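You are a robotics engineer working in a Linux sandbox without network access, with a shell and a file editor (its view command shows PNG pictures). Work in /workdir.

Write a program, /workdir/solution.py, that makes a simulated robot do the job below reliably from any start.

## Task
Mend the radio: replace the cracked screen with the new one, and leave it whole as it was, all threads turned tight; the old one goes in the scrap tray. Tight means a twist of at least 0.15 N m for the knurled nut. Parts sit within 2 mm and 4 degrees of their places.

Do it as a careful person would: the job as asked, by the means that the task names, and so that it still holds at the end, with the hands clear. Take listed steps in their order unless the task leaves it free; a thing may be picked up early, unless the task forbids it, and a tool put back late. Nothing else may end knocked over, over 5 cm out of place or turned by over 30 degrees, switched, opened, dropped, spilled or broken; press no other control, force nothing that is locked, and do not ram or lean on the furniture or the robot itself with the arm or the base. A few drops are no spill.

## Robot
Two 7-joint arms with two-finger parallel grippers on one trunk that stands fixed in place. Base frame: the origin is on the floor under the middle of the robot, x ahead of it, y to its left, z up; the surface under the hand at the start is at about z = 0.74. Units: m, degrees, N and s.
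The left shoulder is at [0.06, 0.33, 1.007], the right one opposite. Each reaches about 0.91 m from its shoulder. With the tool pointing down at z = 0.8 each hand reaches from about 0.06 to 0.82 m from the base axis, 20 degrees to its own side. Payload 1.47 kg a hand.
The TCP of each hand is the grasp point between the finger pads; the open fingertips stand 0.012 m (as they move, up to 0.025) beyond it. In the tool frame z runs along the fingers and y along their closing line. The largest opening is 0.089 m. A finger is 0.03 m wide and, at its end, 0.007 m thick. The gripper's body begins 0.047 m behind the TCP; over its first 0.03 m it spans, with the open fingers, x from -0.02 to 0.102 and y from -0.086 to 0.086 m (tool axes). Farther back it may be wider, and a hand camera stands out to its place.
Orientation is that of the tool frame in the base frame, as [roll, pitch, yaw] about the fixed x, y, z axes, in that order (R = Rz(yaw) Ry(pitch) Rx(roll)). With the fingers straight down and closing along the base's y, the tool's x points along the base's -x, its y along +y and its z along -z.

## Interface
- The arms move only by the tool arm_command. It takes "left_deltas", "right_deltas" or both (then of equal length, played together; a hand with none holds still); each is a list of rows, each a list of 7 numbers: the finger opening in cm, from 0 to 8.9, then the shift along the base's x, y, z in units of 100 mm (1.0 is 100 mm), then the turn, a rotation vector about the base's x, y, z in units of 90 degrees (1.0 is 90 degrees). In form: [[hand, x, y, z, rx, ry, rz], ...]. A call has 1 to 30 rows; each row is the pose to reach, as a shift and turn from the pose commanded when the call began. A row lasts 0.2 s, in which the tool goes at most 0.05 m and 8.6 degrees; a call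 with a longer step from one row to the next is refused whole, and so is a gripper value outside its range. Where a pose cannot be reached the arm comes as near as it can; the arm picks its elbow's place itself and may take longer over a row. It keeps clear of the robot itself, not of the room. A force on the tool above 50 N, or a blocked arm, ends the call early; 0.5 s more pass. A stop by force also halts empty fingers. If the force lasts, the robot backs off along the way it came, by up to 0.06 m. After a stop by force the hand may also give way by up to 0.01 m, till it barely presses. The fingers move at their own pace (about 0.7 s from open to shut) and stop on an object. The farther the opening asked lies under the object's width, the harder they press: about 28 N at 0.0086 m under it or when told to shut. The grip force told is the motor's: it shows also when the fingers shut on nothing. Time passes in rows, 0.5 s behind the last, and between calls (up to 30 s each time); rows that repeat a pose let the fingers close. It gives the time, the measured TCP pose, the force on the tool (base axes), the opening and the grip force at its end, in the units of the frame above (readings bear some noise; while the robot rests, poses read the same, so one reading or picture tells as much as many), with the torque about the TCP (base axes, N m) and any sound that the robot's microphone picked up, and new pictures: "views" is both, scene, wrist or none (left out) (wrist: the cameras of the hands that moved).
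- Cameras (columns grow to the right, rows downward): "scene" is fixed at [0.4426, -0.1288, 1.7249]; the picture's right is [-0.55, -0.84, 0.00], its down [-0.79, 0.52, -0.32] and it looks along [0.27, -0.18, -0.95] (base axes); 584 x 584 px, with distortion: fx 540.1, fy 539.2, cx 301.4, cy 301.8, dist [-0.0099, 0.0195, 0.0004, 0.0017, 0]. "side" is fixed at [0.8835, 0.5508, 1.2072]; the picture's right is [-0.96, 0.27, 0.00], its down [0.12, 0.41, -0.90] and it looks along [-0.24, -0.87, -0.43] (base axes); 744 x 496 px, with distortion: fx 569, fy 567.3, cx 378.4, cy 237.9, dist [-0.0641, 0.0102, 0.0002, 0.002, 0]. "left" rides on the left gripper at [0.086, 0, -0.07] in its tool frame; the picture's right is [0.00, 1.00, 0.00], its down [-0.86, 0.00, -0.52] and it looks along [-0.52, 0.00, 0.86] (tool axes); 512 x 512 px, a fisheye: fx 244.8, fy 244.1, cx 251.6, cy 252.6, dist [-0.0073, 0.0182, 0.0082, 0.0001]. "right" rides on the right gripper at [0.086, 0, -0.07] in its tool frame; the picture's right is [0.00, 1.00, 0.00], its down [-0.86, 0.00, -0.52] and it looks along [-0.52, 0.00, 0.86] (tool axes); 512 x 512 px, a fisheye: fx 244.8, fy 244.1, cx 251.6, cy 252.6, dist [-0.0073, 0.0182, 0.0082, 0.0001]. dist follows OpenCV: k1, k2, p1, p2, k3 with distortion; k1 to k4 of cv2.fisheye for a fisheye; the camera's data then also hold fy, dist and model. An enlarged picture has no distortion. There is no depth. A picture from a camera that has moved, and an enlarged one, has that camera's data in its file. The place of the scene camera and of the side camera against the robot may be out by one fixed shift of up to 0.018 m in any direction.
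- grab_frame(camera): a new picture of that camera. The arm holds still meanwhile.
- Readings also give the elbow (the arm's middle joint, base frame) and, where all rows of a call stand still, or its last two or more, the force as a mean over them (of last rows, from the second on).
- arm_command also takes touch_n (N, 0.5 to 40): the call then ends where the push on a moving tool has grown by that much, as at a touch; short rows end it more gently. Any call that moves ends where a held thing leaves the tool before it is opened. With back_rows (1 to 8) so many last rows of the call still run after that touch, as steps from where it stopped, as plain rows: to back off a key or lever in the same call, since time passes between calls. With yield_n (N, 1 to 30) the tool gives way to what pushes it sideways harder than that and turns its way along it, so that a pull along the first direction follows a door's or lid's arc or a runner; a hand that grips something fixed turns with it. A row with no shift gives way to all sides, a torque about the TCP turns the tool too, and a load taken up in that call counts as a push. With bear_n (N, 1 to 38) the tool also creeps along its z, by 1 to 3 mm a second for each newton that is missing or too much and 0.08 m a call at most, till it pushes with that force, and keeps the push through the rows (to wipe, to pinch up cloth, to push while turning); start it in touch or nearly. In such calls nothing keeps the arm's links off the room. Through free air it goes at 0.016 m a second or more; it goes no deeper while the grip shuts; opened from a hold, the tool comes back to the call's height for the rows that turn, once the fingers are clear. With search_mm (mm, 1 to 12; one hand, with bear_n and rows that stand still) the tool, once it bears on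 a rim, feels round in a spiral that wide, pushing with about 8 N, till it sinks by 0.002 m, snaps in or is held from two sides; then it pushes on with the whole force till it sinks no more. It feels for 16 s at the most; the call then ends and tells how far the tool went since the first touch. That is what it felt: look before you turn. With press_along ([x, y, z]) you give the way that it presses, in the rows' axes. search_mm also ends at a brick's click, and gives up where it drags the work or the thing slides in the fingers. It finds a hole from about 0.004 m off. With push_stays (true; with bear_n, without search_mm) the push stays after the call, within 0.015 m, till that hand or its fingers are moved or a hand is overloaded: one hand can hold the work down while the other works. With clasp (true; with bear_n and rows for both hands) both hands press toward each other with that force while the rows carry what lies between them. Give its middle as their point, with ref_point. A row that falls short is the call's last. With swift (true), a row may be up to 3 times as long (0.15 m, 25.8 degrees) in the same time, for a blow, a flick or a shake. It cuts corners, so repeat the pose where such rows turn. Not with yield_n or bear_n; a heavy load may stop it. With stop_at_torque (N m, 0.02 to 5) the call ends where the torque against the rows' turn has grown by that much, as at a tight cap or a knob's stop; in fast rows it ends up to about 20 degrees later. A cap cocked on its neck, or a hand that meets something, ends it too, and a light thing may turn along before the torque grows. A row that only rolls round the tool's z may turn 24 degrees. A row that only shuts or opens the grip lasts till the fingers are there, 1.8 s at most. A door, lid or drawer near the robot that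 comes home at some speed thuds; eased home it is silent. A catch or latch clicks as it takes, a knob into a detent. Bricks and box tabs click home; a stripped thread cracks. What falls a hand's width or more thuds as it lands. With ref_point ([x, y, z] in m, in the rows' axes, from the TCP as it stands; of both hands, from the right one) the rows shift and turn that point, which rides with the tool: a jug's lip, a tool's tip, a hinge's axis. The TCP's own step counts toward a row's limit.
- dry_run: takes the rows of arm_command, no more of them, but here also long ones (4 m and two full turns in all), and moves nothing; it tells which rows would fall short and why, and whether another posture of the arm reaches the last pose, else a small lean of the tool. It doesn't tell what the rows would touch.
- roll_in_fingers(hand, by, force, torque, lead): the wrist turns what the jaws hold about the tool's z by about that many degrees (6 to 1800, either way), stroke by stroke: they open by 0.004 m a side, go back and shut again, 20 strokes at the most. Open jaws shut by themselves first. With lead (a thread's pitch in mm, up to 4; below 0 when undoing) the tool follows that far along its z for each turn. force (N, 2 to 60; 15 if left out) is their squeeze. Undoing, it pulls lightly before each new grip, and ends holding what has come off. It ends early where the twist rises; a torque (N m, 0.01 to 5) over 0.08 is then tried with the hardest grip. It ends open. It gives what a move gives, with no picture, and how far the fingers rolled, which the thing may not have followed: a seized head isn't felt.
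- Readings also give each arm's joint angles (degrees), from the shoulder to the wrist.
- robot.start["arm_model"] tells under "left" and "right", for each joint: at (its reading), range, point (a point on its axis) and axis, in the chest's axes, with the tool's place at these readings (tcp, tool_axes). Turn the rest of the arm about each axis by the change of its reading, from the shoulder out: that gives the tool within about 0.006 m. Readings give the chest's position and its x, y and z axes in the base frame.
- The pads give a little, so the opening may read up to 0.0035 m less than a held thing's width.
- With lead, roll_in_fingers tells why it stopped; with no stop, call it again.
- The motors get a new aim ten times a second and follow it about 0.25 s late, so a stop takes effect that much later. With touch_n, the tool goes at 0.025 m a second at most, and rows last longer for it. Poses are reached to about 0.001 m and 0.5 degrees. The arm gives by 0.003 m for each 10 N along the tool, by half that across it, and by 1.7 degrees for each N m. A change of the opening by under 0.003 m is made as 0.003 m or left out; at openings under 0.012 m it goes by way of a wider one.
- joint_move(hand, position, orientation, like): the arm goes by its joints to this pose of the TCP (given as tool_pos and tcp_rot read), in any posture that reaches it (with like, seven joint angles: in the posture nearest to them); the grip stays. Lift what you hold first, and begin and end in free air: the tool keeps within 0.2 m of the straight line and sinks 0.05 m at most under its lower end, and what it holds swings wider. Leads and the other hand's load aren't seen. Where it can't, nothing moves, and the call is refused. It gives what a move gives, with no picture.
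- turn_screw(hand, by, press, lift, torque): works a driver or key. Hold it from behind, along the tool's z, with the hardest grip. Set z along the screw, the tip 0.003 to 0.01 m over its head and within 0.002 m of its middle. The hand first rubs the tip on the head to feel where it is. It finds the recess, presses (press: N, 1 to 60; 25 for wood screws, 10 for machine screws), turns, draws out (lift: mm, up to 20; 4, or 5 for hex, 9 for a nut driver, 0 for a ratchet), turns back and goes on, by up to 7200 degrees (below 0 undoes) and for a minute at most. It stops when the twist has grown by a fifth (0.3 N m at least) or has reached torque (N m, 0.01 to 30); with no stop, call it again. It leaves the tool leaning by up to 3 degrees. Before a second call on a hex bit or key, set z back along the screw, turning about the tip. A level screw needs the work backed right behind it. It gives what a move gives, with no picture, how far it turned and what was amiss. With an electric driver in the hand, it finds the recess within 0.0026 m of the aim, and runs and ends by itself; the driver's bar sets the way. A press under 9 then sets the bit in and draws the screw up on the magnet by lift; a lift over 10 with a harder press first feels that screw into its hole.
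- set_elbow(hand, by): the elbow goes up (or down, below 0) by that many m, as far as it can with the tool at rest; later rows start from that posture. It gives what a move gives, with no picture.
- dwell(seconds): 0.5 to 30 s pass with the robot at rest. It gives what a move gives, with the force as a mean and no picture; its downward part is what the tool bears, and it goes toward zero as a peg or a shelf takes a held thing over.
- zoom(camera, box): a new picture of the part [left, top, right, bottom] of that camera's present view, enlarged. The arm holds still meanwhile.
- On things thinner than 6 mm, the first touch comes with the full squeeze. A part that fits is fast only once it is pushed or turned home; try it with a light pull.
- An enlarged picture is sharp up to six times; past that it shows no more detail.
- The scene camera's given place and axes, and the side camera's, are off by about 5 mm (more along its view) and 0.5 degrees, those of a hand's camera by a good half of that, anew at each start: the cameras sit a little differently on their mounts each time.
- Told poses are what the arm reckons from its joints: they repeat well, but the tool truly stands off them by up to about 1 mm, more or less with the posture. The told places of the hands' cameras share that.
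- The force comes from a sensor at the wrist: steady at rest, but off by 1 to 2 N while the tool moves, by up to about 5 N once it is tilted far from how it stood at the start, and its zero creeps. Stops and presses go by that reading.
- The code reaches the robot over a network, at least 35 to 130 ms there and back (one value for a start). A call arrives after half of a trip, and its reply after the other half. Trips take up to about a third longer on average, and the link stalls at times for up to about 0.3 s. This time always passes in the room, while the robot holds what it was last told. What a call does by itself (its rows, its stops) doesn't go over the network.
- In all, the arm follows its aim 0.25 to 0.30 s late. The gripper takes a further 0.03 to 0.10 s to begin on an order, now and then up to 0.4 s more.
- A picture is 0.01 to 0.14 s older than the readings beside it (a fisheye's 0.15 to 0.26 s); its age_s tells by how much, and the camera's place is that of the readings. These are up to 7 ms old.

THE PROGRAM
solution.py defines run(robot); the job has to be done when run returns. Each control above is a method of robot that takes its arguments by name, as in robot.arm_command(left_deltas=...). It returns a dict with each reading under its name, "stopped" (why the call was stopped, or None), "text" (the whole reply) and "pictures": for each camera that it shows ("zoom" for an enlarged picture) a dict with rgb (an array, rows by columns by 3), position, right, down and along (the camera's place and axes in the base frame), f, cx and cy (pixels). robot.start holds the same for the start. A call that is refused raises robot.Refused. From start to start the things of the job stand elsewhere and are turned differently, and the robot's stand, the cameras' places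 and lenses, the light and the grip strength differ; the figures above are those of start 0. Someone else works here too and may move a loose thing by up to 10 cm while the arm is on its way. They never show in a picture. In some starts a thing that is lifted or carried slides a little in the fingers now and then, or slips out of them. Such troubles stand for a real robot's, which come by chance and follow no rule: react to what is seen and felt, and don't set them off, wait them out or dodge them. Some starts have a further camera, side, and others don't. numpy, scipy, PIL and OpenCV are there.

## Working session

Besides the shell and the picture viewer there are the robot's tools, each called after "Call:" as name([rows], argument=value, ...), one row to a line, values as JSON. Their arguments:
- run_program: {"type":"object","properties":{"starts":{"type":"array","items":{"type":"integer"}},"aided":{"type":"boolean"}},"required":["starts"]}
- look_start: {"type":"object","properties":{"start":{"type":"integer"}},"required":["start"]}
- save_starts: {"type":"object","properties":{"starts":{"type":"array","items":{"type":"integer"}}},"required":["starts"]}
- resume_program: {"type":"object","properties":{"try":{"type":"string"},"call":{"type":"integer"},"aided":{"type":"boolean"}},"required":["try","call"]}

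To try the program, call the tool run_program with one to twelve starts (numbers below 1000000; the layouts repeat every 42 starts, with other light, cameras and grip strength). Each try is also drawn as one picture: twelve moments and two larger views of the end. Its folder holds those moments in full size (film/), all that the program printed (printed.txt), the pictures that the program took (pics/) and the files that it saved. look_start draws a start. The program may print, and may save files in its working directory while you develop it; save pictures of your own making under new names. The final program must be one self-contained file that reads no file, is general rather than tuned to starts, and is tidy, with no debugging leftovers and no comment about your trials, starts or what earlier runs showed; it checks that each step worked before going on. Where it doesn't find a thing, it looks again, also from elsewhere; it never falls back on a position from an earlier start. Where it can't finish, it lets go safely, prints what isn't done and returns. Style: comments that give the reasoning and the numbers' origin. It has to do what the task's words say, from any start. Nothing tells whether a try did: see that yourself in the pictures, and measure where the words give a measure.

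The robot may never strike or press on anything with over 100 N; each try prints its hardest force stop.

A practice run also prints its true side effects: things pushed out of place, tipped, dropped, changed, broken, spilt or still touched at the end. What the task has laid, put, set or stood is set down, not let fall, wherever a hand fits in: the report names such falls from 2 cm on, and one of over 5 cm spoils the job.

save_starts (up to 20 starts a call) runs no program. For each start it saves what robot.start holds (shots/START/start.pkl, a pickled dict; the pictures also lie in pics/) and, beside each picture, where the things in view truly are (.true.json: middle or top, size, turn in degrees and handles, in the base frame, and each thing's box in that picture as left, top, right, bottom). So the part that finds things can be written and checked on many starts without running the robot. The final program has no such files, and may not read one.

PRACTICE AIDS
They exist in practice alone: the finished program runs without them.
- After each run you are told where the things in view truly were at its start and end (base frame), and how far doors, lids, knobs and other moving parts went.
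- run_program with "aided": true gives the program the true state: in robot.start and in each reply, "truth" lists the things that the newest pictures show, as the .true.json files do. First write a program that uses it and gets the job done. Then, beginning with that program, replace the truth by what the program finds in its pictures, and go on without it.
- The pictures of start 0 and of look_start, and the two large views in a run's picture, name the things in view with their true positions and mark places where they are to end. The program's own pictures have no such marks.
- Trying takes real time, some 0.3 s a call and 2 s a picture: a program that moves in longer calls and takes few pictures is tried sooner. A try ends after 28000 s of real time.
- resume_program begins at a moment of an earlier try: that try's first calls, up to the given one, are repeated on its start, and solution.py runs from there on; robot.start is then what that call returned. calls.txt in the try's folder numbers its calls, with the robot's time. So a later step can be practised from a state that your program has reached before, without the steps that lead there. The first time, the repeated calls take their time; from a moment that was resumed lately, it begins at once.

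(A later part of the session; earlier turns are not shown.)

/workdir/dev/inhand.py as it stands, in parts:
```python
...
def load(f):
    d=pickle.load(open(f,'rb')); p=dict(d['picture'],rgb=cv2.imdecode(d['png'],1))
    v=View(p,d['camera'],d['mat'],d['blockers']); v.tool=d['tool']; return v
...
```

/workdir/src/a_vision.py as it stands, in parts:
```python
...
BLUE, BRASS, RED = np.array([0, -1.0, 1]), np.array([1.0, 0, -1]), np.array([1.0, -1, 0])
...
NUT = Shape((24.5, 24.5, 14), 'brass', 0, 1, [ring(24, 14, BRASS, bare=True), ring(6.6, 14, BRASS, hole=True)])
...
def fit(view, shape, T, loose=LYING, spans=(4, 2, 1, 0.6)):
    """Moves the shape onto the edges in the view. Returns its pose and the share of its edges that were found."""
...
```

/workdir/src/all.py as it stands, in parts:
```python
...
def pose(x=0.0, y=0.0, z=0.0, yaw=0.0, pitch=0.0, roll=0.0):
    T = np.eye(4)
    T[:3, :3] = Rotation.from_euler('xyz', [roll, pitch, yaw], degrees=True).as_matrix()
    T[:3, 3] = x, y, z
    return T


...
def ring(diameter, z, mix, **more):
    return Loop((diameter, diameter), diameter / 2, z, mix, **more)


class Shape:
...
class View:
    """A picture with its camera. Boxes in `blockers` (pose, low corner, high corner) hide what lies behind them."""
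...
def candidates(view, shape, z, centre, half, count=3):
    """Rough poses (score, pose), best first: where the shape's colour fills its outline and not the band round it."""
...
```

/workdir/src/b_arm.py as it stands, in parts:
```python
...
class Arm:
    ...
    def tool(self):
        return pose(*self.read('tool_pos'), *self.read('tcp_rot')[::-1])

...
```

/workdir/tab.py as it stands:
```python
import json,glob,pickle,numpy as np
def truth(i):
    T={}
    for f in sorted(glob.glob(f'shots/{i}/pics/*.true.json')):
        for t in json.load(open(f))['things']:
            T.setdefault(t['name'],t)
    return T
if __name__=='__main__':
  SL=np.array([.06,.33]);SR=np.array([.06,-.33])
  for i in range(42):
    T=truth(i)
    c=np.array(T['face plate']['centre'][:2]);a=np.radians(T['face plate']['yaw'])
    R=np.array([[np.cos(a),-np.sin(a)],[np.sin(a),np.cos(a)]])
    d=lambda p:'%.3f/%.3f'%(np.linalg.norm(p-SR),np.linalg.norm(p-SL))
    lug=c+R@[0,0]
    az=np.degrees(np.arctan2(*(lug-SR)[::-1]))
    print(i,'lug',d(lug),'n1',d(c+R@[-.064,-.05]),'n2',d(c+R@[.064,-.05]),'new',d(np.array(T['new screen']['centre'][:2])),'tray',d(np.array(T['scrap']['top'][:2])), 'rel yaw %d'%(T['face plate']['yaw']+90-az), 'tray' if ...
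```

```bash
cd /workdir && cat > dev/nutfit.py <<'E'
import sys; sys.path[:0]=['/workdir/dev']
from inhand import *
from scipy.ndimage import uniform_filter
for D,w in ((23.6,(-.3,13.4)),(23.55,(-.4,13.4)),(23.5,(-.5,13.3))):
  s=Shape((24.5,24.5,14),'brass',0,1,[ring(D,14,BRASS,bare=True,others=[w]),ring(6.6,14,BRASS,hole=True)]); print(D,w)
  for run in sorted(glob.glob('runs/020_*')):
    seen=set(); last=None
    for l in open(run+'/printed.txt'):
        m=re.search(r'fit NUT (take_hold|recognise) \(([^)]*)\) d \(([^)]*)\) q (\S+) pic (\d+)',l)
        if not m or m[5] in seen: continue
        seen.add(m[5]); v=load(f'{run}/v{int(m[5]):04d}.pkl'); T0=P(m[2]); T0[2,3]=.74
        T,q=fit(v,s,T0,(4,4,4,0,0,4),(3,2,1,.6))
        if m[1]=='recognise': last=T
        else: print('  ',run[-7:],m[5],'look z %.2f'%(last[2,3]*1000-740),'hand-look',(T-last)[:3,3]@v.tool[:3,:3]*1000*[1,1,-1],'q',q)
E
python dev/nutfit.py
cat > dev/scores2.py <<'E'
import sys,pickle; sys.path[:0]=['/workdir','/workdir/src']
import numpy as np, all as S
from tab import truth
class R: pass
def width(job,T):
    row=abs(job.ground[:,0,0]-T[0,3]).argmin(); off=job.ground[row,job.mat[row],1]-T[1,3]
    l,r=off[off>0],-off[off<0][::-1]
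    return l[2]+r[2] if min(len(l),len(r))>2 else 9
tw=[];fw=[]
for i in range(0,46):
    r=R(); st=r.start=pickle.load(open(f'shots/{i}/start.pkl','rb')); job=S.Job(r); T=truth(i)
    for k in T: tw.append((round(width(job,S.pose(*(T[k].get('centre') or T[k]['top']))),2),i,k))
    for cam in ('scene','left','right'):
      v=S.View(st['pictures'][cam])
      for name,sh in (('plate',S.PLATE),('screen',S.SCREEN),('nut',S.NUT)):
        for sc,P in S.candidates(v,sh,.74,*S.AREA,4):
            d=min(np.linalg.norm(np.array((T[k].get('centre') or T[k]['top'])[:2])-P[:2,3]) for k in T)
            if sc>.3 and P[0,3]>.72 and d>.07 and width(job,P)<.33: fw.append((i,cam,name,round(float(sc),2),P[:2,3].round(2).tolist(),round(width(job,P),2)))
print(sorted(tw)[-8:]); print(len(fw)); [print(f) for f in fw]
E
python dev/scores2.py
```

```text
23.6 (-0.3, 13.4)
   _start1 295 look z -0.79 hand-look [0.11 0.19 1.19] q 1.0
   _start1 356 look z -0.86 hand-look [-0.1   0.02  0.95] q 1.0
   start37 304 look z 0.13 hand-look [-1.09  0.72  0.9 ] q 1.0
   start37 335 look z 0.31 hand-look [-0.91 -0.12  0.38] q 1.0
   start37 366 look z 0.32 hand-look [-0.08  0.13  0.08] q 1.0
   start37 431 look z 0.15 hand-look [-1.88  0.51  0.75] q 1.0
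   start37 463 look z -0.11 hand-look [-0.78  0.03  0.75] q 1.0
   start37 494 look z -0.57 hand-look [-0.88  0.29  0.32] q 1.0
   start37 514 look z -0.09 hand-look [-0.51 -0.14 -0.18] q 1.0
23.55 (-0.4, 13.4)
   _start1 295 look z -1.57 hand-look [0.45 0.21 2.09] q 1.0
   _start1 356 look z -1.63 hand-look [0.27 0.2  1.84] q 1.0
   start37 304 look z -0.50 hand-look [-0.87  0.74  1.6 ] q 1.0
   start37 335 look z -0.39 hand-look [-0.61 -0.13  1.2 ] q 1.0
   start37 366 look z -0.32 hand-look [0.18 0.14 0.83] q 1.0
   start37 431 look z -0.55 hand-look [-1.66  0.53  1.52] q 1.0
   start37 463 look z -0.83 hand-look [-0.84  0.05  1.28] q 1.0
   start37 494 look z -1.25 hand-look [-0.71  0.28  1.01] q 1.0
   start37 514 look z -0.72 hand-look [-0.91 -0.18 -0.02] q 1.0
23.5 (-0.5, 13.3)
   _start1 295 look z -2.11 hand-look [0.76 0.23 2.78] q 1.0
   _start1 356 look z -2.16 hand-look [0.56 0.22 2.49] q 1.0
   start37 304 look z -0.86 hand-look [-0.75  0.73  2.  ] q 1.0
   start37 335 look z -0.88 hand-look [-0.91  0.    1.3 ] q 1.0
   start37 366 look z -0.78 hand-look [0.42 0.15 1.42] q 1.0
   start37 431 look z -1.10 hand-look [-1.39  0.55  2.19] q 1.0
   start37 463 look z -1.33 hand-look [-0.77  0.06  1.73] q 1.0
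   start37 494 look z -1.58 hand-look [-0.41  0.34  1.54] q 1.0
   start37 514 look z -1.31 hand-look [-0.58 -0.1   0.75] q 1.0
[(np.float64(0.23), 33, 'face plate'), (np.float64(0.23), 33, 'knurled nut'), (np.float64(0.23), 35, 'radio body'), (np.float64(0.23), 42, 'face plate'), (np.float64(0.24), 1, 'radio body'), (np.float64(0.24), 11, 'knurled nut'), (np.float64(0.24), 11, 'radio body'), (np.float64(0.24), 42, 'radio body')]
168
(1, 'left', 'plate', 0.32, [0.82, -0.46], np.float64(0.02))
(1, 'right', 'plate', 0.31, [0.96, -0.5], np.float64(0.03))
(1, 'right', 'screen', 0.6, [1.01, -0.74], np.float64(0.03))
(2, 'left', 'screen', 0.58, [0.95, -0.49], np.float64(0.03))
(2, 'right', 'plate', 0.32, [0.86, 0.01], np.float64(0.02))
(2, 'right', 'plate', 0.31, [1.03, -0.5], np.float64(0.03))
(3, 'scene', 'screen', 0.52, [0.84, -0.28], np.float64(0.16))
(3, 'left', 'plate', 0.32, [0.89, -0.14], np.float64(0.02))
(3, 'left', 'screen', 0.66, [0.84, -0.34], np.float64(0.02))
(3, 'left', 'nut', 0.65, [0.77, -0.38], np.float64(0.03))
(3, 'right', 'plate', 0.42, [0.86, -0.28], np.float64(0.1))
(3, 'right', 'plate', 0.33, [0.98, 0.53], np.float64(0.07))
(3, 'right', 'plate', 0.32, [0.87, 0.46], np.float64(0.03))
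(3, 'right', 'screen', 0.65, [1.01, 0.46], np.float64(0.03))
(3, 'right', 'nut', 0.75, [0.77, -0.32], np.float64(0.06))
(4, 'scene', 'plate', 0.34, [1.04, 0.19], np.float64(0.02))
(4, 'left', 'plate', 0.32, [1.03, -0.71], np.float64(0.03))
(4, 'left', 'plate', 0.32, [1.03, 0.16], np.float64(0.03))
(4, 'left', 'screen', 0.64, [0.89, -0.28], np.float64(0.03))
(4, 'right', 'plate', 0.31, [1.03, -0.34], np.float64(0.02))
(5, 'right', 'screen', 0.7, [0.8, 0.08], np.float64(0.02))
(5, 'right', 'screen', 0.58, [0.82, 0.1], np.float64(0.16))
(6, 'scene', 'plate', 0.35, [1.05, 0.15], np.float64(0.03))
(6, 'left', 'plate', 0.33, [1.03, 0.17], np.float64(0.03))
(7, 'right', 'plate', 0.33, [0.99, -0.19], np.float64(0.03))
(8, 'scene', 'plate', 0.37, [0.97, 0.04], np.float64(0.03))
(8, 'right', 'plate', 0.33, [0.93, 0.48], np.float64(0.02))
(8, 'right', 'screen', 0.67, [1.02, -0.54], np.float64(0.03))
(9, 'left', 'nut', 0.66, [0.72, -0.41], np.float64(0.03))
(9, 'right', 'plate', 0.32, [0.88, -0.33], np.float64(0.02))
(9, 'right', 'plate', 0.3, [0.9, 0.49], np.float64(0.02))
(9, 'right', 'nut', 0.68, [0.75, -0.37], np.float64(0.2))
(10, 'left', 'screen', 0.56, [0.73, -0.18], np.float64(0.18))
(11, 'scene', 'screen', 0.52, [0.77, -0.19], np.float64(0.12))
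(11, 'left', 'screen', 0.59, [0.99, -0.44], np.float64(0.03))
(11, 'right', 'plate', 0.31, [0.83, -0.26], np.float64(0.03))
(12, 'scene', 'plate', 0.31, [0.96, 0.15], np.float64(0.03))
(12, 'left', 'plate', 0.33, [0.77, -0.33], np.float64(0.02))
(12, 'left', 'screen', 0.57, [0.73, -0.07], np.float64(0.26))
(12, 'left', 'screen', 0.57, [1.01, 0.38], np.float64(0.16))
(12, 'right', 'screen', 0.59, [1.01, -0.6], np.float64(0.12))
(12, 'right', 'screen', 0.54, [1.02, -0.35], np.float64(0.03))
(13, 'scene', 'plate', 0.34, [0.98, 0.25], np.float64(0.02))
(13, 'left', 'plate', 0.3, [0.77, 0.02], np.float64(0.03))
(13, 'right', 'plate', 0.36, [0.78, -0.08], np.float64(0.03))
(13, 'right', 'plate', 0.33, [0.77, 0.04], np.float64(0.02))
(14, 'scene', 'nut', 0.92, [0.72, -0.53], np.float64(0.22))
(14, 'left', 'plate', 0.31, [0.96, -0.56], np.float64(0.03))
(14, 'left', 'plate', 0.31, [0.87, -0.46], np.float64(0.02))
(14, 'left', 'screen', 0.59, [0.72, 0.46], np.float64(0.07))
(14, 'left', 'screen', 0.56, [0.79, 0.45], np.float64(0.06))
(14, 'left', 'screen', 0.53, [0.85, 0.4], np.float64(0.03))
(14, 'left', 'nut', 0.62, [0.75, -0.56], np.float64(0.03))
(14, 'right', 'plate', 0.34, [0.85, 0.46], np.float64(0.03))
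(14, 'right', 'plate', 0.34, [0.87, -0.43], np.float64(0.03))
(14, 'right', 'plate', 0.31, [0.82, -0.33], np.float64(0.03))
(14, 'right', 'screen', 0.57, [1.01, 0.38], np.float64(0.17))
(14, 'right', 'screen', 0.55, [0.8, 0.49], np.float64(0.02))
(14, 'right', 'nut', 0.71, [0.76, -0.52], np.float64(0.18))
(15, 'scene', 'screen', 0.5, [0.87, -0.15], np.float64(0.26))
(15, 'left', 'plate', 0.32, [0.82, -0.28], np.float64(0.03))
(15, 'right', 'plate', 0.34, [0.84, -0.23], np.float64(0.03))
(16, 'left', 'plate', 0.34, [0.99, -0.02], np.float64(0.02))
(16, 'left', 'screen', 0.59, [0.74, -0.24], np.float64(0.18))
(16, 'right', 'plate', 0.34, [0.79, -0.29], np.float64(0.03))
(17, 'scene', 'plate', 0.38, [1.04, 0.04], np.float64(0.02))
(17, 'left', 'plate', 0.31, [1.0, 0.06], np.float64(0.03))
(17, 'right', 'plate', 0.31, [1.11, -0.48], np.float64(0.03))
(18, 'left', 'plate', 0.3, [0.76, -0.35], np.float64(0.03))
(18, 'left', 'nut', 0.64, [0.73, -0.34], np.float64(0.02))
(18, 'right', 'plate', 0.32, [0.89, -0.11], np.float64(0.02))
(18, 'right', 'plate', 0.31, [0.93, -0.22], np.float64(0.02))
(18, 'right', 'screen', 0.63, [1.01, 0.49], np.float64(0.03))
(19, 'scene', 'plate', 0.32, [1.08, 0.2], np.float64(0.03))
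(19, 'left', 'nut', 0.69, [0.73, -0.3], np.float64(0.02))
(19, 'right', 'nut', 0.7, [0.74, -0.26], np.float64(0.15))
(20, 'scene', 'screen', 0.54, [1.01, 0.54], np.float64(0.03))
(20, 'right', 'plate', 0.34, [0.88, 0.54], np.float64(0.03))
(20, 'right', 'plate', 0.31, [0.8, -0.23], np.float64(0.03))
(21, 'scene', 'plate', 0.37, [0.99, 0.09], np.float64(0.03))
(21, 'scene', 'plate', 0.31, [0.79, -0.12], np.float64(0.03))
(21, 'left', 'screen', 0.62, [0.81, 0.5], np.float64(0.05))
(21, 'left', 'screen', 0.59, [0.98, 0.52], np.float64(0.12))
(21, 'right', 'plate', 0.34, [0.92, 0.5], np.float64(0.03))
(21, 'right', 'plate', 0.32, [0.83, -0.36], np.float64(0.03))
(21, 'right', 'screen', 0.62, [0.9, 0.5], np.float64(0.06))
(22, 'scene', 'nut', 0.93, [0.74, -0.31], np.float64(0.04))
(22, 'left', 'nut', 0.64, [0.75, -0.34], np.float64(0.02))
(22, 'right', 'plate', 0.34, [0.87, 0.51], np.float64(0.03))
(22, 'right', 'nut', 0.79, [0.74, -0.29], np.float64(0.08))
(23, 'left', 'plate', 0.3, [1.03, 0.06], np.float64(0.03))
(23, 'right', 'plate', 0.31, [0.86, -0.4], np.float64(0.03))
(23, 'right', 'screen', 0.56, [1.02, 0.39], np.float64(0.16))
(24, 'scene', 'plate', 0.31, [1.03, 0.16], np.float64(0.03))
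(24, 'left', 'screen', 0.63, [0.77, -0.27], np.float64(0.03))
(25, 'right', 'plate', 0.34, [0.96, -0.16], np.float64(0.02))
(25, 'right', 'screen', 0.55, [0.97, 0.39], np.float64(0.03))
(26, 'left', 'plate', 0.34, [0.86, -0.25], np.float64(0.18))
(26, 'left', 'plate', 0.32, [0.9, -0.36], np.float64(0.03))
(26, 'left', 'nut', 0.62, [0.77, -0.32], np.float64(0.03))
(26, 'left', 'nut', 0.34, [0.76, -0.31], np.float64(0.08))
(26, 'right', 'plate', 0.33, [0.86, -0.28], np.float64(0.18))
(26, 'right', 'plate', 0.33, [0.86, 0.5], np.float64(0.03))
(26, 'right', 'plate', 0.33, [1.0, 0.52], np.float64(0.03))
(26, 'right', 'screen', 0.65, [1.01, 0.44], np.float64(0.03))
(26, 'right', 'screen', 0.65, [0.99, 0.51], np.float64(0.03))
(26, 'right', 'nut', 0.76, [0.76, -0.29], np.float64(0.12))
(27, 'scene', 'plate', 0.4, [1.01, 0.12], np.float64(0.03))
(27, 'right', 'plate', 0.32, [0.76, -0.12], np.float64(0.03))
(27, 'right', 'screen', 0.56, [0.84, 0.54], np.float64(0.03))
(28, 'scene', 'screen', 0.53, [0.76, -0.21], np.float64(0.2))
(28, 'left', 'screen', 0.54, [0.82, -0.25], np.float64(0.02))
(28, 'right', 'plate', 0.33, [0.87, 0.42], np.float64(0.03))
(28, 'right', 'screen', 0.58, [1.02, 0.43], np.float64(0.05))
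(29, 'scene', 'screen', 0.52, [0.74, -0.05], np.float64(0.12))
(29, 'left', 'plate', 0.32, [1.03, -0.59], np.float64(0.03))
(29, 'right', 'plate', 0.3, [1.04, -0.36], np.float64(0.03))
(30, 'scene', 'screen', 0.55, [0.91, -0.46], np.float64(0.02))
(30, 'scene', 'screen', 0.55, [0.76, 0.47], np.float64(0.08))
(30, 'left', 'screen', 0.57, [0.94, 0.51], np.float64(0.03))
(30, 'right', 'plate', 0.33, [0.85, -0.48], np.float64(0.03))
(30, 'right', 'screen', 0.59, [1.01, 0.39], np.float64(0.14))
(32, 'scene', 'plate', 0.38, [0.98, 0.27], np.float64(0.03))
(32, 'scene', 'plate', 0.31, [0.76, 0.0], np.float64(0.03))
(32, 'scene', 'screen', 0.52, [1.02, 0.22], np.float64(0.03))
(32, 'right', 'screen', 0.6, [0.82, 0.53], np.float64(0.03))
(33, 'scene', 'plate', 0.33, [0.86, -0.15], np.float64(0.02))
(33, 'right', 'plate', 0.39, [0.83, -0.22], np.float64(0.06))
(33, 'right', 'plate', 0.31, [0.83, -0.37], np.float64(0.03))
(33, 'right', 'screen', 0.61, [1.02, 0.38], np.float64(0.03))
(33, 'right', 'screen', 0.58, [0.88, 0.37], np.float64(0.03))
(34, 'scene', 'screen', 0.53, [1.02, -0.29], np.float64(0.03))
(34, 'left', 'screen', 0.55, [0.99, 0.5], np.float64(0.05))
(34, 'right', 'plate', 0.31, [1.03, -0.3], np.float64(0.02))
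(35, 'left', 'plate', 0.31, [1.04, 0.14], np.float64(0.02))
(35, 'right', 'plate', 0.3, [0.96, 0.49], np.float64(0.03))
(35, 'right', 'screen', 0.65, [1.01, 0.13], np.float64(0.03))
(36, 'scene', 'plate', 0.35, [1.03, 0.13], np.float64(0.02))
(36, 'left', 'plate', 0.33, [1.03, -0.59], np.float64(0.25))
(36, 'left', 'plate', 0.3, [0.73, -0.19], np.float64(0.03))
(36, 'right', 'plate', 0.31, [0.73, -0.17], np.float64(0.02))
(38, 'scene', 'plate', 0.33, [1.05, 0.25], np.float64(0.02))
(38, 'right', 'plate', 0.32, [0.88, 0.47], np.float64(0.02))
(38, 'right', 'plate', 0.31, [1.03, 0.43], np.float64(0.08))
(39, 'scene', 'plate', 0.35, [1.02, 0.29], np.float64(0.03))
(40, 'left', 'plate', 0.33, [1.03, 0.02], np.float64(0.03))
(40, 'left', 'screen', 0.55, [0.84, 0.45], np.float64(0.03))
(40, 'right', 'plate', 0.32, [0.99, 0.42], np.float64(0.03))
(41, 'left', 'plate', 0.33, [0.75, -0.16], np.float64(0.02))
(41, 'right', 'plate', 0.34, [0.76, -0.09], np.float64(0.02))
(41, 'right', 'screen', 0.64, [0.8, 0.05], np.float64(0.03))
(41, 'right', 'screen', 0.58, [1.01, -0.52], np.float64(0.03))
(42, 'scene', 'screen', 0.56, [1.02, -0.34], np.float64(0.02))
(43, 'scene', 'plate', 0.31, [1.0, -0.47], np.float64(0.03))
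(43, 'left', 'screen', 0.55, [0.96, 0.47], np.float64(0.05))
(43, 'right', 'plate', 0.32, [0.91, 0.49], np.float64(0.08))
(43, 'right', 'screen', 0.75, [1.02, -0.5], np.float64(0.03))
(44, 'scene', 'plate', 0.36, [1.03, 0.04], np.float64(0.02))
(44, 'scene', 'plate', 0.32, [1.03, -0.5], np.float64(0.03))
(44, 'left', 'screen', 0.56, [0.87, 0.4], np.float64(0.09))
(44, 'right', 'plate', 0.32, [1.01, 0.4], np.float64(0.31))
(44, 'right', 'screen', 0.63, [0.95, 0.45], np.float64(0.22))
(45, 'scene', 'screen', 0.52, [0.92, -0.41], np.float64(0.03))
(45, 'left', 'plate', 0.32, [0.89, -0.13], np.float64(0.03))
(45, 'left', 'nut', 0.61, [0.79, -0.37], np.float64(0.03))
(45, 'right', 'plate', 0.35, [0.92, -0.3], np.float64(0.02))
(45, 'right', 'screen', 0.62, [0.85, -0.25], np.float64(0.14))
(45, 'right', 'nut', 0.66, [0.77, -0.32], np.float64(0.21))
```

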